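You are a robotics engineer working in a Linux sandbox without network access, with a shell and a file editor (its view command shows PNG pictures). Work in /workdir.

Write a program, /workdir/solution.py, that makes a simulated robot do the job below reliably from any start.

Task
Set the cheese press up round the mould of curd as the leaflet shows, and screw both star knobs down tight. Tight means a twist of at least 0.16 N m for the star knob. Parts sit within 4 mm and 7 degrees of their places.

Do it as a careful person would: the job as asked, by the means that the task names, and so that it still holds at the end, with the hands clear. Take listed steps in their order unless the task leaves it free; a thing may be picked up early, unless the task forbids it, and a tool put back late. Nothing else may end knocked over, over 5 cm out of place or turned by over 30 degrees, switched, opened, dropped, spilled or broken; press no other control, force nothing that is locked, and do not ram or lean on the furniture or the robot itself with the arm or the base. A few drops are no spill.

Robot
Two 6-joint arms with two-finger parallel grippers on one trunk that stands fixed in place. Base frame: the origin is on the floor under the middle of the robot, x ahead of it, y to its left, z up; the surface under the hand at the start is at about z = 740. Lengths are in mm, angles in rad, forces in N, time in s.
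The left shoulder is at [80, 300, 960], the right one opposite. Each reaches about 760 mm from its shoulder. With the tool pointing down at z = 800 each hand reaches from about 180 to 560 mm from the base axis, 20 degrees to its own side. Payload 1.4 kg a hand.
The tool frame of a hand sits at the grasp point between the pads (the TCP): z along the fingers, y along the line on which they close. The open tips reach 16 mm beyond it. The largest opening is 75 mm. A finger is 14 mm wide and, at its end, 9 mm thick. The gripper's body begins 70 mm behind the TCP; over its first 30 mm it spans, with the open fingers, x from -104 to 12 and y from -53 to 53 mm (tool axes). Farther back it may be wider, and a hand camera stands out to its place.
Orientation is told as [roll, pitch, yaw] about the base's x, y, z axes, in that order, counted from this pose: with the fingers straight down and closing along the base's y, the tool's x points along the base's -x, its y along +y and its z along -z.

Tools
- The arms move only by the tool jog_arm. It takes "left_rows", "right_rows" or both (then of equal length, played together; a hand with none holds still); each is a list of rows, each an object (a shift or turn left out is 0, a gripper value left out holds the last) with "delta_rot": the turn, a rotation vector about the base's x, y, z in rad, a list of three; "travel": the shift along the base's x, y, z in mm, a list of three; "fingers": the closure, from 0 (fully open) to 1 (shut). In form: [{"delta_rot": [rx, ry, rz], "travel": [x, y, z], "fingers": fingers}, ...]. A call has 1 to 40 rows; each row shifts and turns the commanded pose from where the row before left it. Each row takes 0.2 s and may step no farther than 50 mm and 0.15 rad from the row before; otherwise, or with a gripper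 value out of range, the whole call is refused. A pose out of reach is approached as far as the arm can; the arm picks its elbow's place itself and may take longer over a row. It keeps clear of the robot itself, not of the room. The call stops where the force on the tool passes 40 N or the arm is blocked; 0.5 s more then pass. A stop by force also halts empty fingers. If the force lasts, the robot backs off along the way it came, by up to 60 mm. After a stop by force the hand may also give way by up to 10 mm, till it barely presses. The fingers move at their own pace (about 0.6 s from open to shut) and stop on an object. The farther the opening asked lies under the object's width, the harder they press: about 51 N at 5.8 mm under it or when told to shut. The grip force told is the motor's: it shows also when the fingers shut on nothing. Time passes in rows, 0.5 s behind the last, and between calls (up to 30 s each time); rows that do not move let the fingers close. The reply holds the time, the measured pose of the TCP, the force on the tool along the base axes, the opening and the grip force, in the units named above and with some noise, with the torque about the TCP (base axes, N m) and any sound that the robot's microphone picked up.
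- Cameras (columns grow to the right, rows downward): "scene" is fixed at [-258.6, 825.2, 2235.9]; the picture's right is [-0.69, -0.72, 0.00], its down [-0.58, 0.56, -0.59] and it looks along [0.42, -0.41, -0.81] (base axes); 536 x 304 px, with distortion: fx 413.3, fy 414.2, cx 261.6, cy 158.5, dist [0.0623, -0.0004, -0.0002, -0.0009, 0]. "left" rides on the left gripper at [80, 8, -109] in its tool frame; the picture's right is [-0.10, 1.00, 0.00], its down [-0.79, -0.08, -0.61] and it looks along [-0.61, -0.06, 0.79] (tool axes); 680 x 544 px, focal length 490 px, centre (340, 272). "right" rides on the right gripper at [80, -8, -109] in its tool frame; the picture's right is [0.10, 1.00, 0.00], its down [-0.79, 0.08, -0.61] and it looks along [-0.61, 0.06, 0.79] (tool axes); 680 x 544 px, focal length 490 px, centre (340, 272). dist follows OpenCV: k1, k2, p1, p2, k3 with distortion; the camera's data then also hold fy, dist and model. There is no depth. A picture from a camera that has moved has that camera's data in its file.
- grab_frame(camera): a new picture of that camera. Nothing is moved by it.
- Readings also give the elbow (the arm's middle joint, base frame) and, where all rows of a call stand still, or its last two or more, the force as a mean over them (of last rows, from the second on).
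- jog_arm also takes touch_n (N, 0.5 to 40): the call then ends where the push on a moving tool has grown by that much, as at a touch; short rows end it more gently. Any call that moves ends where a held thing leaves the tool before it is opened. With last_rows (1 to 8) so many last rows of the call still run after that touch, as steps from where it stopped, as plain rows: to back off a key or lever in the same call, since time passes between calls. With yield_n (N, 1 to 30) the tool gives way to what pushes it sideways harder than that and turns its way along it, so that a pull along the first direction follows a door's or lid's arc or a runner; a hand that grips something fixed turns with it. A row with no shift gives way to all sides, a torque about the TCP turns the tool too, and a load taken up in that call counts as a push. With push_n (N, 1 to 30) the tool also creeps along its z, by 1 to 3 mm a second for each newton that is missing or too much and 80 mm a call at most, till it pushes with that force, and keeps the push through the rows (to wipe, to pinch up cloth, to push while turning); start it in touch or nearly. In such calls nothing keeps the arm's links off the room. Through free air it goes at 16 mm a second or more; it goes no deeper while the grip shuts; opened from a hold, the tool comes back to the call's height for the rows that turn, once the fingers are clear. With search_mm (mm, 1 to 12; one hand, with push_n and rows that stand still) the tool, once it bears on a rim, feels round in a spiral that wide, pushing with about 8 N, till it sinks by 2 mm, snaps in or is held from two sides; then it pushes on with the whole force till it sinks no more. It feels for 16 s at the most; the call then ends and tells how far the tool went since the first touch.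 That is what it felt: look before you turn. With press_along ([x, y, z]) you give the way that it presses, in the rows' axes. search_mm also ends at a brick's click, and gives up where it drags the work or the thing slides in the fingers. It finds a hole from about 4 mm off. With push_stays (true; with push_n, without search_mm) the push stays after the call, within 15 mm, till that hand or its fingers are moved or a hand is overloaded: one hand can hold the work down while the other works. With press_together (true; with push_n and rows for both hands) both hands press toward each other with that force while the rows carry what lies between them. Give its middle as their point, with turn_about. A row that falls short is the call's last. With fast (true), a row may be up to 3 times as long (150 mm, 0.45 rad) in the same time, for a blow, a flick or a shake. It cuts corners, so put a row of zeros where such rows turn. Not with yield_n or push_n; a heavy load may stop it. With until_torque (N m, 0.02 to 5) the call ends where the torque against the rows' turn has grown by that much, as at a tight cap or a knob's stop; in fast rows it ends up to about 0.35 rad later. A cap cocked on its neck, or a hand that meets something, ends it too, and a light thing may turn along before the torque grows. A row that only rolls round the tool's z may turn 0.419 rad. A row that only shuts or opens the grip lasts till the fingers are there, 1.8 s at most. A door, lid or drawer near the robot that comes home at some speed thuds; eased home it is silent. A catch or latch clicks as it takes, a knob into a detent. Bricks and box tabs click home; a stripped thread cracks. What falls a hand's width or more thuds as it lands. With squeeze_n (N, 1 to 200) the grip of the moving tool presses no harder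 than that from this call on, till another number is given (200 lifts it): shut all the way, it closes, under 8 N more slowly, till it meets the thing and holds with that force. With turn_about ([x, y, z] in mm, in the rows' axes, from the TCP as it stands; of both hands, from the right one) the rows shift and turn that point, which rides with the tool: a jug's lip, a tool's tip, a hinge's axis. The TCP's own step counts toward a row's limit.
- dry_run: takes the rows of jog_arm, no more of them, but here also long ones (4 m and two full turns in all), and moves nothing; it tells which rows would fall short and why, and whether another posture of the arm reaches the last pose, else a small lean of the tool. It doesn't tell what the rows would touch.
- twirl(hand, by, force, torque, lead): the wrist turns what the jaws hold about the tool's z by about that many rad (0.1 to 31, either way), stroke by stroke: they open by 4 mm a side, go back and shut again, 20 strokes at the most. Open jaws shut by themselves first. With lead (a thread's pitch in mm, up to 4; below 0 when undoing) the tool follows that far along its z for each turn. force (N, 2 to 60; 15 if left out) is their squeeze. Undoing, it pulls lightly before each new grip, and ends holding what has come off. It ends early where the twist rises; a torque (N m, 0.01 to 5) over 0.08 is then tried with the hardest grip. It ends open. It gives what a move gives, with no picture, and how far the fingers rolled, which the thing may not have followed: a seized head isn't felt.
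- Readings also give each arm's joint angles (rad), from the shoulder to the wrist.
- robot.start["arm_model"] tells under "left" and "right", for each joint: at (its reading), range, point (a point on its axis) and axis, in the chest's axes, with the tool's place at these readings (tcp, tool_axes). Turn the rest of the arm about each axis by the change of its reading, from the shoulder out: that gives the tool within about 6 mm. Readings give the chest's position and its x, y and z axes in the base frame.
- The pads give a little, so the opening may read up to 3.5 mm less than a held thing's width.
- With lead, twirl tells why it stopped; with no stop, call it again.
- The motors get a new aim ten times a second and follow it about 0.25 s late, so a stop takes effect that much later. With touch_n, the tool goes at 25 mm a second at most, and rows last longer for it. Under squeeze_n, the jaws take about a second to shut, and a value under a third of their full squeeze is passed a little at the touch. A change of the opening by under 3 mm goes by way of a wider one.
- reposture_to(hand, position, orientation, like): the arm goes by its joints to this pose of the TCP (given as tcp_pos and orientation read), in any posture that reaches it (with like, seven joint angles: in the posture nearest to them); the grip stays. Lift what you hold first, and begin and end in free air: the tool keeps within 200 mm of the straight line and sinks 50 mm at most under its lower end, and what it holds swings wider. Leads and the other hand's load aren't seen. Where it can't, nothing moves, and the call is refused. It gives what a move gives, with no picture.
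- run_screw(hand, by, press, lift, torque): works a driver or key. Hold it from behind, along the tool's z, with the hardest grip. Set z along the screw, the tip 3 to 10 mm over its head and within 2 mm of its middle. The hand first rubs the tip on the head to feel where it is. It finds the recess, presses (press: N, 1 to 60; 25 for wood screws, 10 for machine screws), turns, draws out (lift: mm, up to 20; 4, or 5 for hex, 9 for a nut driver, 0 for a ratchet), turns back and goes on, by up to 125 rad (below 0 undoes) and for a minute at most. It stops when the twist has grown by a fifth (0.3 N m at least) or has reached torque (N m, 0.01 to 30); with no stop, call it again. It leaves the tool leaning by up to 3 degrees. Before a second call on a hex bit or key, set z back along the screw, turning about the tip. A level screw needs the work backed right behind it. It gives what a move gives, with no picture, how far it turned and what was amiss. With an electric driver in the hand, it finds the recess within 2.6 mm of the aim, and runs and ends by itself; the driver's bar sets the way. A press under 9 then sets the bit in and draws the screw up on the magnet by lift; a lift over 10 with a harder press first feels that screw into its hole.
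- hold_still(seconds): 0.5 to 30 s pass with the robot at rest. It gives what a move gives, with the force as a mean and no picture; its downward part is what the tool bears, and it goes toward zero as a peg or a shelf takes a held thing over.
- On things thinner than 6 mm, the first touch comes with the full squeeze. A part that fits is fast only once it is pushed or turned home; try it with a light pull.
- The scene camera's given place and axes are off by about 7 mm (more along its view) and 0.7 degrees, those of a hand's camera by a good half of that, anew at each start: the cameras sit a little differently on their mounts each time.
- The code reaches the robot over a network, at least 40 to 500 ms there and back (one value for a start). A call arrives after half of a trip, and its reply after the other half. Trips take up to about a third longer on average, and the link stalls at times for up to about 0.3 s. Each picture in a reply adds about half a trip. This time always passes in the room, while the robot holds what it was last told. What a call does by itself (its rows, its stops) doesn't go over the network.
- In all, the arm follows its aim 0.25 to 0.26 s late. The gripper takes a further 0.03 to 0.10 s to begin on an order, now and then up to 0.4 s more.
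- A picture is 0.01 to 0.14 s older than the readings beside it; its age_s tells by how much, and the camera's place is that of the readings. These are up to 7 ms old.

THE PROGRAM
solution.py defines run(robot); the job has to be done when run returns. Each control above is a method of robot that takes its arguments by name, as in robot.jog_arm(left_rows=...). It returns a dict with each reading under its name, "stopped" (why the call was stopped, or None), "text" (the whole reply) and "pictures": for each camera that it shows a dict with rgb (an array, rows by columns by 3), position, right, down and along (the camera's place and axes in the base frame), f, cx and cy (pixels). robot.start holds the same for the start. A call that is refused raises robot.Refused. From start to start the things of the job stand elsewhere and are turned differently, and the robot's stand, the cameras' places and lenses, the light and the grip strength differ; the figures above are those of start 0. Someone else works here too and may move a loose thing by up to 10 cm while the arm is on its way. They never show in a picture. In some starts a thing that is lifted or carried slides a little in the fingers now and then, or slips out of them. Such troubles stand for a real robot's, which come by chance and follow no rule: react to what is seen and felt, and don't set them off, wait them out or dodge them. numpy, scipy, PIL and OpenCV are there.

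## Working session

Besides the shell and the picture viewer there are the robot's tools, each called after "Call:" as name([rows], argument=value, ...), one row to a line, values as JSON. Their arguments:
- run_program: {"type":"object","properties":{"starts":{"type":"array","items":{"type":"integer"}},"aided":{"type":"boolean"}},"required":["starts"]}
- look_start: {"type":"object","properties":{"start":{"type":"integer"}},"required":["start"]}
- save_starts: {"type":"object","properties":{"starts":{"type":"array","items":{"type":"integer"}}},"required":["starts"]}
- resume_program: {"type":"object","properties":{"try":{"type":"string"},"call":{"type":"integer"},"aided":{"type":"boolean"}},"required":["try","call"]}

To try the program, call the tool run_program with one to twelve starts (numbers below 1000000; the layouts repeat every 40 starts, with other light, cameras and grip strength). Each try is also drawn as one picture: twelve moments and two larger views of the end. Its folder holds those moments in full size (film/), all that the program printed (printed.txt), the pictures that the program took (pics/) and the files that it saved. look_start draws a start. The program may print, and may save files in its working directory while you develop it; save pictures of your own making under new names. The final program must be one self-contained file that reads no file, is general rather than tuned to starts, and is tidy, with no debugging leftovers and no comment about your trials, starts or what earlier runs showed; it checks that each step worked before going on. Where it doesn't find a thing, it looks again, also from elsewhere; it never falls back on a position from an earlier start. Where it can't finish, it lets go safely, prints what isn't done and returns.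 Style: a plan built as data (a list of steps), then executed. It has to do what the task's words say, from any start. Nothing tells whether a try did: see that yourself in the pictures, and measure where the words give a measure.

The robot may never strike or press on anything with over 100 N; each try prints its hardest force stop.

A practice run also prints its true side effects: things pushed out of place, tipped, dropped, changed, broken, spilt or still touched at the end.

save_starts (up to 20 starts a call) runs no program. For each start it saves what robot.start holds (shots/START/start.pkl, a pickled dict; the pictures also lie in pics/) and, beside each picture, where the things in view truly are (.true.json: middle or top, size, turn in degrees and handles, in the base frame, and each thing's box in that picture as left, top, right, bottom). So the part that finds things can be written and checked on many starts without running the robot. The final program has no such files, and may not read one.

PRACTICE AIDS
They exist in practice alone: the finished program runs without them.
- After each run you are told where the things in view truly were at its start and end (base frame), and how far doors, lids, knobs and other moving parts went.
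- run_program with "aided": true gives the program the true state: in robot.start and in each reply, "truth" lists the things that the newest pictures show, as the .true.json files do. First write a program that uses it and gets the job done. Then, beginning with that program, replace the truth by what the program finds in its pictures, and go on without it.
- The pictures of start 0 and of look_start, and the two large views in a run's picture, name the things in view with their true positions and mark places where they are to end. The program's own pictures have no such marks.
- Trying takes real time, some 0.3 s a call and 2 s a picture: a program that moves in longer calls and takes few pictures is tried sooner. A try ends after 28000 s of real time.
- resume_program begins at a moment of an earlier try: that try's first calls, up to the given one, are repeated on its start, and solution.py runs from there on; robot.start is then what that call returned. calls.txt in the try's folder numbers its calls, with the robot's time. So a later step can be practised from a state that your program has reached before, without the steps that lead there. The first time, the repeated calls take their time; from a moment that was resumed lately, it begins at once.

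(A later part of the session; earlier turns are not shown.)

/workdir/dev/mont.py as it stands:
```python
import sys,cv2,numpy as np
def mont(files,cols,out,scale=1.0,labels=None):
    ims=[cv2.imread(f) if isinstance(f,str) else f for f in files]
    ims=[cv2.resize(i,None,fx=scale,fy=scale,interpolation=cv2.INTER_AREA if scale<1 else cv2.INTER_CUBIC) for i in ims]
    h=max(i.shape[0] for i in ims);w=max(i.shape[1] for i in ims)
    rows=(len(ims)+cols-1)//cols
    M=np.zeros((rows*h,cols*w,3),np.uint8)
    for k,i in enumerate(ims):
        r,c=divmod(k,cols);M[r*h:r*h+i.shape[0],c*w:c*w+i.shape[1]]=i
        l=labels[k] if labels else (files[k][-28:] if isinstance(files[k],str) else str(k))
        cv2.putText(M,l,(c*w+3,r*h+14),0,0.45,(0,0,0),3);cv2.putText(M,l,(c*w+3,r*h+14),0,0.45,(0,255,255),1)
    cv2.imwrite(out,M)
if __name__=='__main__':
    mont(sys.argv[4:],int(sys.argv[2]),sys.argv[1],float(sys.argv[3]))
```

```bash
cd /workdir; cat > dev/lay2.py <<'E'
import json,glob,collections,pickle,numpy as np
for s in range(40):
    seen={}
    for c in ('scene','left','right'):
        for t in json.load(open(f'shots/{s}/pics/000_{c}.true.json'))['things']:
            seen[(t['name'],tuple(t['centre']))]=t
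    o=[]
    for n in ['press leaflet','whey tray','curd mould','press follower','pusher block','pressure bar','press spring','brass collar','star knob']:
        o.append(n.split()[-1][:4]+' '+' '.join('%d,%d'%tuple(t['centre'][:2])+(f"/{t['yaw']:.0f}" if n=='pressure bar' else '') for t in seen.values() if t['name']==n))
    print(s,' | '.join(o))
E
python3 dev/lay2.py
cat > solution.py <<'E'
import numpy as np, cv2, pickle
from scipy.spatial.transform import Rotation as Rot
def show(r):
    print(r['text']); print('--')
def run(robot):
    print(robot.start.keys())
    print(robot.start.get('truth'))
    def rows(tr,rot,n,f=None):
        d={'travel':[t/n for t in tr],'delta_rot':[t/n for t in rot]}
        if f is not None: d['fingers']=f
        return [d]*n
    r=robot.jog_arm(left_rows=rows([0,0,150],[0,0,0],5),right_rows=rows([0,0,150],[0,0,0],5)); show(r); print(r.keys(), r['pictures'].keys())
    r=robot.jog_arm(right_rows=rows([100,180,0],[0,-0.3,0],6)); show(r)
    r=robot.jog_arm(right_rows=rows([60,0,0],[0,-0.3,0],6)); show(r)
    r=robot.jog_arm(right_rows=rows([0,0,0],[0,0.3,0],6)); show(r)
    r=robot.jog_arm(right_rows=rows([0,-100,0],[0,0,0],6)); show(r)
    r=robot.jog_arm(left_rows=rows([160,-300,0],[0,-0.3,0],10)); show(r)
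    r=robot.grab_frame(camera='scene'); show(r)
    r=robot.hold_still(seconds=1); show(r)
    r=robot.dry_run(left_rows=rows([300,0,0],[0,0,0],3)); show(r)
E
```

```text
0 leaf  | tray 490,323 | moul 718,278 | foll 665,431 | bloc 404,453 | bar 434,109/-95 | spri 410,-29 419,-253 | coll 480,-186 500,-123 | knob 476,-267 417,-150
1 leaf 733,-126 | tray 437,212 | moul 693,212 | foll 587,346 | bloc 557,207 | bar 419,25/-117 | spri 544,-148 464,-171 | coll 579,-367 400,-157 | knob 555,-302 457,-267
2 leaf 644,-55 | tray 358,308 | moul 529,262 | foll 430,439 | bloc 650,395 | bar 333,113/76 | spri 302,-250 341,-100 | coll 468,-92 438,-174 | knob 506,-273 335,-185
3 leaf 644,-55 | tray 360,318 | moul 632,252 | foll 537,367 | bloc 411,464 | bar 319,80/-97 | spri 363,-82 289,-145 | coll 470,-54 338,-168 | knob 396,-231 465,-225
4 leaf 644,-205 | tray 390,163 | moul 581,85 | foll 608,272 | bloc 315,294 | bar 331,-56/-92 | spri 271,94 390,-224 | coll 454,-248 324,-197 | knob 461,-394 336,-291
5 leaf 644,-151 | tray 365,209 | moul 545,174 | foll 614,307 | bloc 497,293 | bar 332,-38/-78 | spri 416,-228 303,-277 | coll 335,-216 506,-206 | knob 439,-293 467,-367
6 leaf 587,-107 | tray 320,284 | moul 591,201 | foll 517,340 | bloc 295,405 | bar 260,-25/-88 | spri 302,-241 295,-169 | coll 381,-118 325,-93 | knob 344,-291 424,-184
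7 leaf 694,-255 | tray 443,111 | moul 618,105 | foll 504,285 | bloc 390,250 | bar 364,-162/-80 | spri 504,-288 452,-352 | coll 520,-346 442,-302 | knob 453,-445 367,-351
8 leaf 695,-178 | tray 410,224 | moul 661,197 | foll 716,365 | bloc 383,388 | bar 389,10/-85 | spri 335,110 545,-352 | coll 398,-199 371,-290 | knob 508,-170 472,-297
9 leaf 697,-277 | tray 400,103 | moul 603,41 | foll 527,151 | bloc 529,249 | bar 364,-105/-93 | spri 342,-458 334,-329 | coll 482,-277 369,-388 | knob 461,-372 461,-464
10 leaf 649,-217 | tray 429,138 | moul 648,103 | foll 618,257 | bloc 490,265 | bar 325,-75/-88 | spri 404,-323 478,-418 | coll 270,-84 369,-403 | knob 360,-225 460,-344
11 leaf 644,-255 | tray 436,133 | moul 607,48 | foll 448,282 | bloc 627,193 | bar 317,-95/-82 | spri 291,-244 345,-258 | coll 277,-310 485,-402 | knob 379,-369 316,-461
12 leaf 744,-105 | tray 468,289 | moul 693,243 | foll 638,383 | bloc 454,440 | bar 397,26/-97 | spri 459,-255 409,-198 | coll 505,-164 | knob 564,-116 528,-258
13 leaf 740,-117 | tray 443,245 | moul 654,245 | foll 632,377 | bloc 420,399 | bar 438,55/-89 | spri 585,-195 394,-164 | coll 460,-166 | knob 533,-132 540,-281
14 leaf 644,-205 | tray 349,113 | moul 629,234 | foll 384,292 | bloc 579,68 | bar 309,-99/-90 | spri 310,-408 372,-97 | coll 352,-298 294,-337 | knob 403,-361 477,-228
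15 leaf 694,-255 | tray 371,122 | moul 523,155 | foll 710,99 | bloc 429,268 | bar 392,-145/80 | spri 524,-466 542,-281 | coll 316,-99 376,-478 | knob 430,-391 400,-302
16 leaf 698,-181 | tray 432,222 | moul 686,131 | foll 595,385 | bloc 389,343 | bar 363,22/-89 | spri 521,-260 510,-152 | coll 328,-147 453,-216 | knob 405,-277 544,-362
17 leaf 642,-142 | tray 346,228 | moul 508,314 | foll 635,360 | bloc 355,404 | bar 309,32/-95 | spri 309,-180 463,-232 | coll 368,-249 335,-109 | knob 473,-135 383,-171
18 leaf 743,-188 | tray 544,152 | moul 736,124 | foll 527,313 | bloc 766,245 | bar 426,-39/-94 | spri 429,-181 493,-342 | coll 447,-255 573,-371 | knob 586,-213 513,-269
19 leaf 636,-85 | tray 332,256 | moul 619,217 | foll 557,348 | bloc 384,390 | bar 334,48/-91 | spri 324,-295 346,-182 | coll 280,20 423,-151 | knob 387,-271 478,-287
20 leaf 680,-105 | tray 368,286 | moul 540,241 | foll 555,372 | bloc 403,415 | bar 346,82/-90 | spri 411,-131 398,83 | coll 417,-61 424,-178 | knob 341,-201 485,-290
21 leaf  | tray 449,145 | moul 701,71 | foll 580,276 | bloc 592,102 | bar 416,-87/-93 | spri 520,-353 552,-444 | coll 398,-441 433,-382 | knob 419,-253 580,-327
22 leaf 686,-168 | tray 428,245 | moul 623,169 | foll 585,347 | bloc 399,363 | bar 374,-49/-80 | spri 355,-241 443,-129 | coll 496,147 429,-211 | knob 473,-318 369,-311
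23 leaf 595,-124 | tray 308,260 | moul 465,254 | foll 590,278 | bloc 342,384 | bar 276,68/-92 | spri 221,-87 247,-246 | coll 335,-283 432,-244 | knob 383,-157 403,-318
24 leaf 635,-206 | tray 325,176 | moul 562,150 | foll 489,274 | bloc 346,326 | bar 321,-44/-107 | spri 320,-317 474,-276 | coll 356,-391 377,-263 | knob 471,-207 423,-351
25 leaf 636,-103 | tray 384,251 | moul 556,201 | foll 555,350 | bloc 372,393 | bar 340,-46/-87 | spri 463,-79 415,-278 | coll 340,-233 476,-298 | knob 402,-330 417,-217
26 leaf 699,-136 | tray 438,239 | moul 586,253 | foll 690,374 | bloc 553,389 | bar 388,31/-82 | spri 499,-190 458,-108 | coll 544,-143 350,-299 | knob 519,-322 393,-202
27 leaf 699,-54 | tray 390,384 | moul 529,241 | foll 532,399 | bloc 657,354 | bar 348,68/-88 | spri 531,-154 371,-205 | coll 393,-285 473,-315 | knob 540,-89 372,-97
28 leaf 644,-155 | tray 380,213 | moul 603,147 | foll 612,304 | bloc 408,385 | bar 339,-18/-87 | spri 405,-190 298,-240 | coll 316,-176 294,-375 | knob 435,-329 493,-224
29 leaf 688,-79 | tray 437,284 | moul 634,268 | foll 625,420 | bloc 459,415 | bar 379,67/69 | spri 411,-97 538,-195 | coll 356,-123 406,-251 | knob 429,-182 489,-252
30 leaf 692,-136 | tray 398,228 | moul 668,153 | foll 596,306 | bloc 394,360 | bar 368,-72/-77 | spri 416,-239 536,-376 | coll 485,-164 371,-273 | knob 434,-363 508,-294
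31 leaf 730,-160 | tray 465,231 | moul 731,163 | foll 701,325 | bloc 519,358 | bar 434,42/-83 | spri 475,-382 403,-198 | coll 483,-322 489,-238 | knob 564,-168 409,-302
32 leaf 690,-147 | tray 429,162 | moul 642,148 | foll 653,276 | bloc 323,292 | bar 374,-93/-93 | spri 526,-379 319,-85 | coll 395,-236 457,-252 | knob 461,-360 361,-303
33 leaf 594,-105 | tray 267,278 | moul 519,201 | foll 558,357 | bloc 263,417 | bar 268,47/-90 | spri 275,-114 345,-290 | coll 427,-120 320,-236 | knob 278,-165 388,-214
34 leaf  | tray 445,111 | moul 622,94 | foll 648,249 | bloc 382,246 | bar 355,-109/-92 | spri 414,-306 367,-340 | coll 461,-296 424,-357 | knob 507,-429 544,-334
35 leaf 646,-148 | tray 319,275 | moul 491,191 | foll 607,285 | bloc 610,181 | bar 325,-18/-96 | spri 258,26 478,-241 | coll 425,-189 490,-176 | knob 402,-317 493,-354
36 leaf 639,-81 | tray 406,270 | moul 626,202 | foll 585,343 | bloc 369,402 | bar 323,70/-84 | spri 424,-202 498,-259 | coll 349,-287 449,-111 | knob 332,-220 337,-105
37 leaf 693,-258 | tray 516,106 | moul 672,65 | foll 493,244 | bloc 361,230 | bar 384,-104/-90 | spri 424,-281 470,-247 | coll 346,-369 426,-365 | knob 512,-339 427,-455
38 leaf 734,-133 | tray 446,227 | moul 683,185 | foll 504,358 | bloc 410,100 | bar 460,-53/90 | spri 436,-309 557,-172 | coll 392,11 381,-305 | knob 489,-232 556,-334
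39 leaf 685,-135 | tray 366,206 | moul 655,156 | foll 551,311 | bloc 370,346 | bar 377,-31/-90 | spri 537,-243 328,-40 | coll 389,-229 366,-304 | knob 525,-164 449,-154
```

Call:
run_program(starts=[1], aided=true)

```text
start 1: the program ran to its end; ended at 13 s after 9 calls; force stops 0; side effects: none; picture: runs/004_start1/film.png
truly, at the start (base frame, mm): whey tray middle [437.0, 212.0, 751.0], turned 91.0 degrees; curd mould middle [693.0, 212.0, 779.0], turned 65.0 degrees; press follower middle [587.0, 346.0, 763.0], turned -163.0 degrees; pusher block middle [557.0, 207.0, 761.0], turned 163.0 degrees; pressure bar middle [419.0, 25.0, 749.0], turned -117.0 degrees; press spring middle [544.0, -148.0, 756.0], turned -167.0 degrees; brass collar middle [579.0, -367.0, 748.0], turned 131.0 degrees; press spring middle [464.0, -171.0, 756.0], turned 18.0 degrees; brass collar middle [400.0, -157.0, 748.0], turned -145.0 degrees; star knob middle [555.0, -302.0, 754.0], turned 12.0 degrees; star knob middle [457.0, -267.0, 754.0], turned 137.0 degrees; cream spout middle [427.0, -570.0, 757.0], turned 100.0 degrees; press leaflet middle [733.0, -126.0, 873.0], turned -93.0 degrees; linen tray middle [388.0, 652.0, 758.0], turned -90.0 degrees; skim milk spout middle [263.0, -625.0, 757.0], turned 82.0 degrees; tap plug middle [493.0, -705.0, 799.0], turned 90.0 degrees
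truly, at the end (base frame, mm): whey tray middle [437.0, 212.0, 751.0], turned 91.0 degrees; curd mould middle [693.0, 212.0, 779.0], turned 65.0 degrees; press follower middle [587.0, 346.0, 763.0], turned -163.0 degrees; pusher block middle [557.0, 207.0, 761.0], turned 163.0 degrees; pressure bar middle [419.0, 25.0, 749.0], turned -117.0 degrees; press spring middle [544.0, -148.0, 756.0], turned -167.0 degrees; brass collar middle [579.0, -367.0, 748.0], turned 131.0 degrees; press spring middle [464.0, -171.0, 756.0], turned 18.0 degrees; brass collar middle [400.0, -157.0, 748.0], turned -145.0 degrees; star knob middle [555.0, -302.0, 754.0], turned 12.0 degrees; star knob middle [457.0, -267.0, 754.0], turned 137.0 degrees; press leaflet middle [733.0, -126.0, 873.0], turned -93.0 degrees
4.9
left_finger_force: 0.0
left_joint angles: [-0.003, 0.449, 0.0, 1.166, 1.534, 1.566, -0.002]
left_elbow: [193.9, 298.1, 1198.7]
right_tcp_pos: [556.1, -219.1, 1007.0]
right_orientation: [0.0, -0.502, 0.003]
right_wrist_force: [6.5, 0.9, 3.6]
right_torque: [0.0, 0.02, -0.07]
right_gripper_width: 75.2
right_finger_force: 0.2
right_joint angles: [0.176, 0.675, 0.0, 0.841, 1.127, 1.655, 0.152]
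right_elbow: [243.7, -267.2, 1165.7]
right joints allow a turn about the tool's z of: [1.92, -2.269]
chest position: [0.0, -0.0, 960.0]
chest axes: [[1.0, 0.0, 0.0], [0.0, 1.0, 0.0], [0.0, 0.0, 1.0]]
--
t: 10.8
left_tcp_pos: [436.8, 220.2, 1007.0]
left_orientation: [-0.012, -0.08, -0.002]
left_wrist_force: [-6.7, 1.0, -3.5]
left_torque: [-0.05, -0.02, -0.02]
left_gripper_width: 74.9
left_finger_force: 0.0
left_joint angles: [0.188, 0.588, 0.0, 0.941, 1.532, 1.574, 0.187]
left_elbow: [223.7, 268.7, 1180.0]
left hand out of reach, approached as far as the arm can: row 3 (row 3: joint 4 at its end (1 is at the shoulder); short by 12.0 mm and 0.0 rad)
right_tcp_pos: [555.9, -219.4, 1005.5]
right_orientation: [-0.001, -0.499, 0.003]
right_wrist_force: [5.1, 1.2, 2.9]
right_torque: [-0.01, 0.02, -0.04]
right_gripper_width: 75.2
right_finger_force: 0.1
right_joint angles: [0.176, 0.675, 0.0, 0.846, 1.127, 1.655, 0.152]
right_elbow: [243.7, -267.2, 1165.7]
left joints allow a turn about the tool's z of: [2.269, -1.92]
chest position: [0.0, -0.0, 960.0]
chest axes: [[1.0, 0.0, 0.0], [0.0, 1.0, 0.0], [0.0, 0.0, 1.0]]
--
taken
--
t: 12.8
left_tcp_pos: [436.9, 220.4, 1007.1]
left_orientation: [-0.012, -0.08, -0.002]
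left_wrist_force: [-2.0, 0.4, -0.8]
left_mean force: [-2.39, 0.59, -1.32]
left_torque: [-0.03, -0.01, -0.01]
left_gripper_width: 74.9
left_finger_force: 0.1
left_joint angles: [0.188, 0.588, 0.0, 0.941, 1.532, 1.573, 0.185]
left_elbow: [222.6, 268.0, 1182.2]
right_tcp_pos: [555.8, -219.3, 1005.4]
right_orientation: [-0.002, -0.497, 0.004]
right_wrist_force: [6.0, 0.9, 2.5]
right_mean force: [4.89, 1.24, 2.49]
right_torque: [-0.03, -0.01, -0.05]
right_gripper_width: 75.2
right_finger_force: 0.1
right_joint angles: [0.176, 0.675, 0.0, 0.846, 1.127, 1.655, 0.152]
right_elbow: [243.7, -267.2, 1165.7]
chest position: [0.0, -0.0, 960.0]
chest axes: [[1.0, 0.0, 0.0], [0.0, 1.0, 0.0], [0.0, 0.0, 1.0]]
--
left hand would fall short: row 1, 2, 3 (row 1: joint 4 at its end (1 is at the shoulder); short by 96.0 mm and 0.0 rad; no clear posture reaches the last pose from here)
--
```

```bash
cd /workdir; ls runs/004_start1 runs/004_start1/*/; cat runs/004_start1/calls.txt; head -c 7000 runs/004_start1/printed.txt | cut -c1-400 | grep -v -e elbow -e chest -e finger_force -e torque; python3 dev/mont.py dev/m1.png 3 0.8 runs/004_start1/pics/00[1-6]*right.png
```

```text
runs/004_start1:
calls.txt
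film
film.png
pics
printed.txt
solution.py

runs/004_start1/film/:
00_0s.png
01_0s.png
02_6s.png
03_6s.png
04_6s.png
05_6s.png
06_11s.png
07_11s.png
08_11s.png
09_11s.png
10_13s.png
11_13s.png

runs/004_start1/pics/:
000_left.json
000_left.png
000_right.json
000_right.png
000_scene.json
000_scene.png
008_scene.json
008_scene.png
1 1.7 s jog_arm
2 3.6 s jog_arm
3 5.7 s jog_arm
4 7.6 s jog_arm
5 9.5 s jog_arm
6 10.8 s jog_arm
7 11.0 s grab_frame
8 12.8 s hold_still
9 13.0 s dry_run
[{'name': 'whey tray', 'centre': [437.0, 212.0, 751.0], 'size': [124.0, 124.0, 22.0], 'yaw': 91.0, 'tilt': 0, 'foot_top_z': [740.0, 762.0]}, {'name': 'curd mould', 'centre': [693.0, 212.0, 779.0], 'size': [88.0, 88.0, 78.0], 'yaw': 65.0, 'tilt': 0, 'foot_top_z': [740.0, 818.0]}, {'name': 'press follower', 'centre': [587.0, 346.0, 763.0], 'size': [78.0, 78.0, 46.0], 'yaw': -163.0, 'tilt': 0, 'foot_
t: 1.7
left_tcp_pos: [396.2, 300.4, 1007.3]
left_orientation: [-0.005, 0.005, 0.001]
left_wrist_force: [-4.1, 0.2, -2.8]
left_gripper_width: 74.9
left_joint angles: [-0.003, 0.449, 0.0, 1.166, 1.534, 1.566, -0.002]
left hand out of reach, approached as far as the arm can: row 5 (row 5: joint 4 at its end (1 is at the shoulder); short by 26.0 mm and 0.0 rad)
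right_tcp_pos: [397.4, -299.6, 1009.5]
right_orientation: [0.004, -0.005, 0.0]
right_wrist_force: [-8.0, 0.7, -3.8]
right_gripper_width: 75.2
right_joint angles: [0.0, 0.445, 0.0, 1.159, 1.532, 1.567, 0.0]
right hand out of reach, approached as far as the arm can: row 5 (row 5: joint 4 at its end (1 is at the shoulder); short by 25.0 mm and 0.0 rad)
left joints allow a turn about the tool's z of: [2.094, -2.094]
right joints allow a turn about the tool's z of: [2.094, -2.094]
--
t: 3.6
left_tcp_pos: [396.3, 300.4, 1007.4]
left_orientation: [-0.005, 0.005, 0.0]
left_wrist_force: [-2.3, 0.0, -1.4]
left_gripper_width: 74.9
left_joint angles: [-0.003, 0.447, 0.0, 1.166, 1.532, 1.566, -0.002]
right_tcp_pos: [510.2, -115.3, 1011.5]
right_orientation: [0.031, -0.367, -0.009]
right_wrist_force: [-8.8, -4.3, -4.8]
right_gripper_width: 75.2
right_joint angles: [0.394, 0.857, 0.0, 0.463, 1.47, 1.682, 0.377]
right joints allow a turn about the tool's z of: [1.571, 0.0]
--
t: 5.7
left_tcp_pos: [396.3, 300.4, 1007.4]
left_orientation: [-0.005, 0.005, 0.0]
left_wrist_force: [-2.6, 0.5, -0.7]
left_gripper_width: 74.9
left_joint angles: [-0.003, 0.449, 0.0, 1.166, 1.534, 1.566, -0.002]
right_tcp_pos: [556.7, -116.7, 1006.3]
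right_orientation: [0.005, -0.595, 0.0]
right_wrist_force: [9.5, 5.0, 3.3]
right_gripper_width: 75.2
right_joint angles: [0.394, 0.73, 0.0, 0.78, 1.07, 1.782, 0.33]
right joints allow a turn about the tool's z of: [1.745, -2.443]
--
t: 7.6
left_tcp_pos: [396.3, 300.4, 1007.4]
left_orientation: [-0.005, 0.005, 0.0]
left_wrist_force: [-2.3, 0.7, -1.1]
left_gripper_width: 74.9
left_joint angles: [-0.003, 0.449, 0.0, 1.166, 1.534, 1.566, -0.002]
right_tcp_pos: [553.1, -119.9, 999.4]
right_orientation: [-0.009, -0.485, 0.01]
right_wrist_force: [-1.9, -1.1, -2.0]
right_gripper_width: 75.2
right_joint angles: [0.379, 0.962, 0.0, 0.342, 1.386, 1.749, 0.332]
right joints allow a turn about the tool's z of: [0.0, -0.175]
--
t: 9.5
left_tcp_pos: [396.4, 300.4, 1007.4]
left_orientation: [-0.005, 0.005, 0.0]
left_wrist_force: [-2.1, 0.3, -1.1]
left_gripper_width: 74.9
left_joint angles: [-0.003, [ WARN:0@0.032] global loadsave.cpp:275 findDecoder imread_('runs/004_start1/pics/00[1-6]*right.png'): can't open/read file: check file path/integrity
Traceback (most recent call last):
  File "/workdir/dev/mont.py", line 14, in <module>
    mont(sys.argv[4:],int(sys.argv[2]),sys.argv[1],float(sys.argv[3]))
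    ~~~~^^^^^^^^^^^^^^^^^^^^^^^^^^^^^^^^^^^^^^^^^^^^^^^^^^^^^^^^^^^^^^
  File "/workdir/dev/mont.py", line 4, in mont
    ims=[cv2.resize(i,None,fx=scale,fy=scale,interpolation=cv2.INTER_AREA if scale<1 else cv2.INTER_CUBIC) for i in ims]
         ~~~~~~~~~~^^^^^^^^^^^^^^^^^^^^^^^^^^^^^^^^^^^^^^^^^^^^^^^^^^^^^^^^^^^^^^^^^^^^^^^^^^^^^^^^^^^^^^^
cv2.error: OpenCV(4.12.0) /io/opencv/modules/imgproc/src/resize.cpp:4208: error: (-215:Assertion failed) !ssize.empty() in function 'resize'
```

View /workdir/runs/004_start1/film.png

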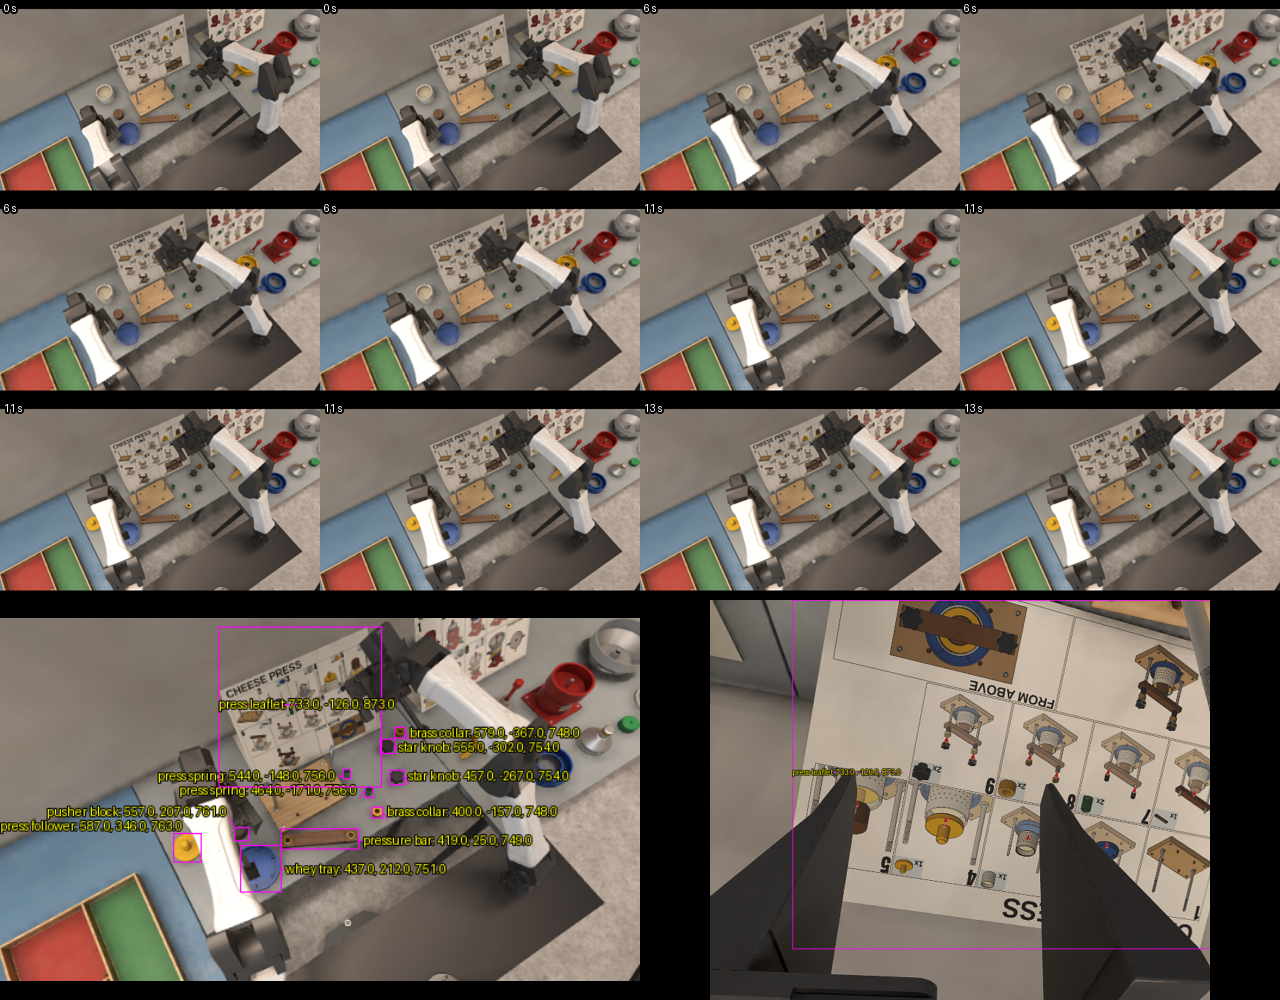

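```bash
cd /workdir; cat > dev/kin.py <<'E'
import numpy as np, cv2, pickle
from scipy.spatial.transform import Rotation as Rot
DOWN=np.diag([-1.,1.,-1.])
def rv(v): return cv2.Rodrigues(np.asarray(v,float))[0]
def logr(R): return Rot.from_matrix(R).as_rotvec()
def Rz(a): return rv([0,0,a])
def Ry(a): return rv([0,a,0])
def Rx(a): return rv([a,0,0])
def rpy(o): return Rot.from_euler('xyz',o).as_matrix()@DOWN
def tool(yaw,tilt,roll=0.): return Rz(yaw)@Ry(-tilt)@Rz(roll)@DOWN
J=[0,1,3,4,5,6]
class Kin:
    def __init__(s,start,side):
        m=start['arm_model'][side]; c=np.array([0,0,960.])
        s.at=np.array(m['at'])[J]; s.rng=np.array(m['range'])[J]
        s.pt=np.array(m['point'])[J]+c; s.ax=np.array(m['axis'])[J]; s.ax/=np.linalg.norm(s.ax,axis=1)[:,None]
        s.tcp=np.array(m['tcp'])+c
        u,_,v=np.linalg.svd(np.array(m['tool_axes']).T); s.R=u@v
    def fk(s,q,full=False):
        R=np.eye(3);t=np.zeros(3);P=[];A=[]
        for i in range(6):
            P.append(R@s.pt[i]+t);A.append(R@s.ax[i])
            Ri=rv(s.ax[i]*(q[i]-s.at[i])); t=t+R@(s.pt[i]-Ri@s.pt[i]); R=R@Ri
        p=R@s.tcp+t
        return (p,R@s.R,np.array(P),np.array(A)) if full else (p,R@s.R)
    def ik(s,p,R,q0=None):
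        q=np.array(s.at if q0 is None else q0,float)
        for it in range(60):
            pp,RR,P,A=s.fk(q,True)
            e=np.r_[p-pp,200*logr(R@RR.T)]
            if np.linalg.norm(e)<0.05: return q,True
            Jm=np.vstack([np.cross(A,pp-P).T,200*A.T])
            dq=np.linalg.solve(Jm.T@Jm+25*np.eye(6),Jm.T@e)
            q=q+dq*min(1,0.4/np.abs(dq).max()); q[2]=max(q[2],0.3)
        return q,False
    def ok(s,p,R,q0=None,m=0.05,el=0.55):
        q,g=s.ik(p,R,q0)
        return g and (q>s.rng[:,0]+m).all() and (q<s.rng[:,1]-m).all() and q[2]>el, q
E
cat > dev/t1.py <<'E'
import sys; sys.path.insert(0,'dev')
from kin import *
st=pickle.load(open('shots/1/start.pkl','rb'))
K=Kin(st,'right')
for q,p,o in [([0.394, 0.857, 0.463, 1.47, 1.682, 0.377],[510.2, -115.3, 1011.5],[0.031, -0.367, -0.009]),([0.176, 0.675,  0.846, 1.127, 1.655, 0.152],[555.9, -219.4, 1005.5],[-0.001, -0.499, 0.003])]:
    pp,R=K.fk(q); print(pp-p,logr(R@rpy(o).T))
print('max radius from J1 axis, rows z, cols tilt 0,15,30,45,60,75,90')
for z in (755,780,810,850,900,930,960,990,1020,1050):
    o=[]
    for t in (0,15,30,45,60,75,90):
        rs=[r for r in range(200,800,10) if K.ok(np.array([60+r,-300,z]),tool(0,np.radians(t)))[0]]
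        o.append(f'{min(rs)}-{max(rs)}' if rs else '-')
    print(z,o)
E
python3 dev/t1.py
```

```text
[-0.01202756 -0.05025313 -0.16201531] [0.00109901 0.00030805 0.0006813 ]
[-0.16436711  0.14035733  0.51997032] [-4.67963211e-04 -1.11857513e-03 -8.24438841e-05]
max radius from J1 axis, rows z, cols tilt 0,15,30,45,60,75,90
755 ['200-480', '200-540', '200-610', '260-660', '330-710', '480-740', '600-740']
780 ['200-480', '200-540', '200-600', '260-660', '310-710', '460-740', '590-750']
810 ['200-470', '200-540', '200-600', '250-660', '310-710', '430-740', '570-750']
850 ['200-460', '200-530', '200-590', '200-660', '300-710', '360-750', '550-760']
900 ['200-440', '200-510', '200-580', '200-640', '200-700', '330-740', '490-770']
930 ['200-420', '200-500', '200-570', '200-630', '200-690', '310-740', '420-770']
960 ['200-390', '200-480', '200-550', '200-620', '200-690', '220-730', '350-760']
990 ['200-350', '200-470', '200-540', '200-610', '200-680', '210-730', '330-760']
1020 ['200-260', '200-440', '200-520', '200-590', '200-660', '200-720', '240-750']
1050 ['-', '200-390', '200-490', '200-570', '200-650', '200-710', '230-750']
```

```bash
cd /workdir; cat > dev/armx.py <<'E'
LOG=[]
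def save():
    pickle.dump(LOG,open('log.pkl','wb'))
class Arm:
    def __init__(s,robot,side):
        s.r=robot;s.side=side;s.K=Kin(robot.start,side);s.upd(robot.start)
        s.cp=s.p.copy();s.cR=s.R.copy()
    def upd(s,r):
        s.last=r;k=s.side+'_'
        s.p=np.array(r[k+'tcp_pos']);s.R=rpy(r[k+'orientation']);s.q=np.array(r[k+'joint angles'])[J];s.F=np.array(r[k+'wrist_force']);s.w=r[k+'gripper_width']
    def jog(s,rows,**kw):
        r=s.r.jog_arm(**{s.side+'_rows':rows},**kw);s.upd(r)
        LOG.append(('jog',s.side,rows,kw,{k:v for k,v in r.items() if k!='pictures'}))
        return r
    def go(s,p,R=None,f=None,step=30,astep=0.1,hold=0,**kw):
        R=s.cR if R is None else R
        d=np.asarray(p,float)-s.cp;w=logr(R@s.cR.T)
        n=int(max(1,np.ceil(np.linalg.norm(d)/step),np.ceil(np.linalg.norm(w)/astep)))
        row={'travel':(d/n).tolist(),'delta_rot':(w/n).tolist()}
        if f is not None: row['fingers']=f
        rows=[row]*n+[{}]*hold
        while rows:
            r=s.jog(rows[:40],**kw);rows=rows[40:]
        s.cp=np.asarray(p,float);s.cR=R
        print(s.side,'cmd',s.cp.round(1),'err',(s.p-s.cp).round(1),np.degrees(logr(s.R@s.cR.T)).round(1),'F',s.F,'w',s.w,'q',s.q,r['stopped'] or '', 'OUT' if 'out of reach' in r['text'] else '')
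        return r
    def pic(s,tag=''):
        r=s.r.grab_frame(camera=s.side)
        LOG.append(('pic',s.side,tag,r['pictures'][s.side],{k:v for k,v in r.items() if k!='pictures'},{k:v for k,v in s.last.items() if k!='pictures'}))
        return r['pictures'][s.side]
E
cat > dev/e1.py <<'E'
def run(robot):
    L=Arm(robot,'left');R=Arm(robot,'right')
    d=np.radians
    R.go([380,-300,990],tool(0,d(10)))
    R.go([330,-110,1000],tool(d(0),d(0)));R.pic()
    print(LOG[-1][4].keys())
    R.go([400,-150,1000],tool(d(0),d(20)));R.pic()
    R.go([470,-110,1020],tool(d(0),d(20)));R.pic()
    R.go([490,-20,1020],tool(d(10),d(25)));R.pic()
    R.go([490,-190,1000],tool(d(0),d(20)));R.pic()
    R.go([350,-150,960],tool(d(50),d(20)));R.pic()
    R.go([350,-150,880],tool(d(50),d(40)));R.pic()
    R.go([350,-150,990],tool(d(50),d(20)))
    R.go([340,0,1010],tool(d(20),d(0)));R.pic()
    R.go([280,-20,950],tool(d(0),d(0)));R.pic()
    R.go([280,-20,950],tool(d(0),d(0)),f=1,hold=3);R.pic()
    R.go([380,-300,950],tool(0,0),f=0.5,hold=3);R.pic()
    L.go([380,300,990],tool(0,d(10)))
    L.go([380,200,990],tool(d(-50),d(0)));L.pic()
    L.go([400,200,950],tool(d(-80),d(15)));L.pic()
    L.go([500,210,900],tool(d(0),d(0)));L.pic()
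    L.go([300,300,900],tool(d(0),d(-10)));L.pic()
    save()
E
cat dev/kin.py dev/armx.py dev/e1.py > solution.py
```

```text
(no output)
```

Call:
run_program(starts=[6])

```text
start 6: the program ran to its end; ended at 37 s after 33 calls; force stops 0; side effects: none; picture: runs/005_start6/film.png
truly, at the start (base frame, mm): whey tray middle [320.0, 284.0, 751.0], turned 83.0 degrees; curd mould middle [591.0, 201.0, 779.0], turned 55.0 degrees; press follower middle [517.0, 340.0, 763.0], turned -134.0 degrees; pusher block middle [295.0, 405.0, 761.0], turned -135.0 degrees; pressure bar middle [260.0, -25.0, 749.0], turned -88.0 degrees; press spring middle [302.0, -241.0, 756.0], turned 81.0 degrees; brass collar middle [381.0, -118.0, 748.0], turned 157.0 degrees; press spring middle [295.0, -169.0, 756.0], turned -7.0 degrees; brass collar middle [325.0, -93.0, 748.0], turned 121.0 degrees; star knob middle [344.0, -291.0, 754.0], turned 82.0 degrees; star knob middle [424.0, -184.0, 754.0], turned 146.0 degrees; press leaflet middle [587.0, -107.0, 873.0], turned -91.0 degrees; separator leaflet middle [547.0, -630.0, 873.0], turned -90.0 degrees
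truly, at the end (base frame, mm): whey tray middle [320.0, 284.0, 751.0], turned 83.0 degrees; curd mould middle [591.0, 201.0, 779.0], turned 55.0 degrees; press follower middle [517.0, 340.0, 763.0], turned -134.0 degrees; pusher block middle [295.0, 405.0, 761.0], turned -135.0 degrees; pressure bar middle [260.0, -25.0, 749.0], turned -88.0 degrees; press spring middle [302.0, -241.0, 756.0], turned 81.0 degrees; brass collar middle [381.0, -118.0, 748.0], turned 157.0 degrees; press spring middle [295.0, -169.0, 756.0], turned -7.0 degrees; brass collar middle [325.0, -93.0, 748.0], turned 121.0 degrees; star knob middle [344.0, -291.0, 754.0], turned 82.0 degrees; star knob middle [424.0, -184.0, 754.0], turned 146.0 degrees; separator leaflet middle [547.0, -630.0, 873.0], turned -90.0 degrees; press leaflet middle [587.0, -107.0, 873.0], turned -91.0 degrees; linen tray middle [238.0, 702.0, 758.0], turned -90.0 degrees
.] err [-0.6 -1.7 -1.8] [-0.1  0.2 -0.4] F [-0.6  0.1 -3.1] w 75.1 q [-0.003  0.19   1.567  1.211  1.573  0.   ]  
right cmd [ 330. -110. 1000.] err [-0.3 -1.6 -0.7] [ 0.  -0.1  0.2] F [-3.3 -3.3 -2.6] w 75.1 q [0.541 0.37  1.306 1.463 1.571 0.538]  
dict_keys(['stopped', 'text', 'taken'])
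right cmd [ 400. -150. 1000.] err [ 0.4  0.6 -1.1] [ 0.1  0.6 -0.3] F [3.7 2.6 0.6] w 75.1 q [0.431 0.253 1.457 1.122 1.71  0.415]  
right cmd [ 470. -110. 1020.] err [-1.1 -1.8  0.6] [ 0.  -0.2  0. ] F [-9.2 -5.1 -5.8] w 75.1 q [0.447 0.635 0.812 1.374 1.719 0.422]  
right cmd [ 490.  -20. 1020.] err [ -6.1 -26.9  -2.3] [ 0.2  1.3 -3.2] F [-2.  -2.6 -2.7] w 75.1 q [0.559 0.908 0.346 1.51  1.738 0.412]  OUT
right cmd [ 490. -190. 1000.] err [ -7.1 -25.3  -2.3] [-0.2  1.6 -2.9] F [-0.9 -0.5 -2.4] w 75.1 q [0.206 0.52  1.087 1.223 1.653 0.243]  
right cmd [ 350. -150.  960.] err [ -6.  -27.   -0.5] [-1.1  1.  -3.1] F [2.5 0.7 1.9] w 75.1 q [ 0.393  0.024  1.874  0.946  1.438 -0.405]  
right cmd [ 350. -150.  880.] err [ -6.9 -25.7   0.1] [-0.6  1.6 -2.6] F [5.2 1.  0.4] w 75.1 q [ 0.293 -0.126  2.445  0.225  1.237 -0.426]  
right cmd [ 350. -150.  990.] err [ -8.2 -28.1  -0.8] [-0.8  0.7 -2.8] F [-2.2 -0.9 -1.1] w 75.1 q [ 0.391  0.007  1.775  1.058  1.435 -0.412]  
right cmd [ 340.    0. 1010.] err [ -5.7 -54.6  -4.1] [ 0.9 -2.3  2.7] F [-3.1 -2.5 -3.6] w 75.1 q [0.7   0.536 1.031 1.532 1.583 0.302]  OUT
right cmd [280. -20. 950.] err [ -5.1 -54.3  -5.4] [-0.2 -2.3  2.7] F [3.8 2.7 1.9] w 75.1 q [0.737 0.257 1.669 1.187 1.6   0.689]  
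right cmd [280. -20. 950.] err [ -5.4 -54.8  -5.1] [-0.2 -2.3  2.6] F [-0.6 -0.4 -0.5] w 0.0 q [0.735 0.255 1.67  1.187 1.599 0.689]  
right cmd [ 380. -300.  950.] err [ -5.9 -54.6  -4.5] [-0.5 -2.5  2.4] F [-1.4 -0.3 -1.6] w 38.2 q [-0.147  0.309  1.599  1.19   1.571 -0.188]  
left cmd [380. 300. 990.] err [-0.3  1.3 -1.3] [-0.   0.3  0.1] F [-0.9  0.9 -1.9] w 74.9 q [-0.003  0.194  1.562  1.216  1.571  0.   ]  
left cmd [380. 200. 990.] err [0.  0.8 0.9] [-0.2  0.1  0.4] F [-6.9  2.5 -2.1] w 74.9 q [ 0.363  0.396  1.304  1.44   1.567 -0.504]  
left cmd [400. 200. 950.] err [-0.4 -0.1 -1.8] [0.2 0.3 0.4] F [ 1.6 -0.7  1.5] w 74.9 q [ 0.286  0.29   1.597  1.141  1.34  -1.089]  
left cmd [500. 210. 900.] err [18.6 -5.  -3.8] [-0.9 -4.5 -0.4] F [-13.7   2.9  -4.4] w 74.9 q [0.187 1.004 0.658 1.398 1.569 0.18 ]  
left cmd [300. 300. 900.] err [ 0.4 -0.6  0.6] [-0.   0.   0.1] F [ 3.5 -0.9 -0.6] w 74.9 q [0.002 0.26  1.895 1.159 1.571 0.005]
```

```bash
cd /workdir; ls runs/005_start6 runs/005_start6/pics | head -60 | tr '\n' ' '; cat > dev/t2.py <<'E'
import sys; sys.path.insert(0,'dev')
from kin import *
from mont import mont
L=pickle.load(open('runs/005_start6/log.pkl','rb'))
ims=[]
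for e in L:
    if e[0]=='pic':
        p=e[3];r=e[5];k=e[1]+'_'
        R=rpy(r[k+'orientation']);t=np.array(r[k+'tcp_pos'])
        C=np.array([p['right'],p['down'],p['along']]).T
        print(e[1],(R.T@(p['position']-t)).round(1),np.degrees(logr(R.T@C)).round(2),p['age_s'])
        ims.append(p['rgb'][::-1,::-1,::-1].copy())
mont(ims[:6],3,'dev/m1.png',0.9);mont(ims[6:],3,'dev/m2.png',0.8)
E
python3 dev/t2.py
```

```text
runs/005_start6: calls.txt film film.png log.pkl pics printed.txt solution.py  runs/005_start6/pics: 000_left.json 000_left.png 000_right.json 000_right.png 000_scene.json 000_scene.png 003_right.json 003_right.png 006_right.json 006_right.png 008_right.json 008_right.png 010_right.json 010_right.png 012_right.json 012_right.png 015_right.json 015_right.png 017_right.json 017_right.png 020_right.json 020_right.png 023_right.json 023_right.png 025_right.json 025_right.png 028_right.json 028_right.png 031_left.json 031_left.png 034_left.json 034_left.png 036_left.json 036_left.png 039_left.json 039_left.png right [  79.6   -8.2 -109.5] [-30.63 -27.74  81.02] 0.053
right [  79.9   -7.7 -109.1] [-30.62 -27.79  81.04] 0.034
right [  79.4   -7.7 -109.1] [-30.61 -27.76  81.1 ] 0.039
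right [  79.7   -7.7 -109.6] [-30.67 -27.75  81.09] 0.054
right [  79.7   -8.1 -109.2] [-30.57 -27.76  81.13] 0.023
right [  80.3   -8.2 -109.1] [-30.57 -27.77  81.1 ] 0.043
right [  81.    -8.6 -108.9] [-30.56 -27.95  81.  ] 0.047
right [  79.7   -8.3 -109. ] [-30.71 -27.78  81.  ] 0.031
right [  80.    -7.9 -109.3] [-30.58 -27.75  81.06] 0.026
right [  80.    -8.  -109.4] [-30.63 -27.69  81.08] 0.048
right [  79.7   -8.  -109.2] [-30.61 -27.76  81.06] 0.022
left [  81.8    8.2 -109.8] [-28.58 -31.34  91.7 ] 0.022
left [  81.4    7.7 -109.8] [-28.43 -31.37  91.74] 0.048
left [  80.    10.5 -108.8] [-28.6  -31.45  91.55] 0.021
left [  80.9    9.1 -109.4] [-28.48 -31.41  91.7 ] 0.035
```

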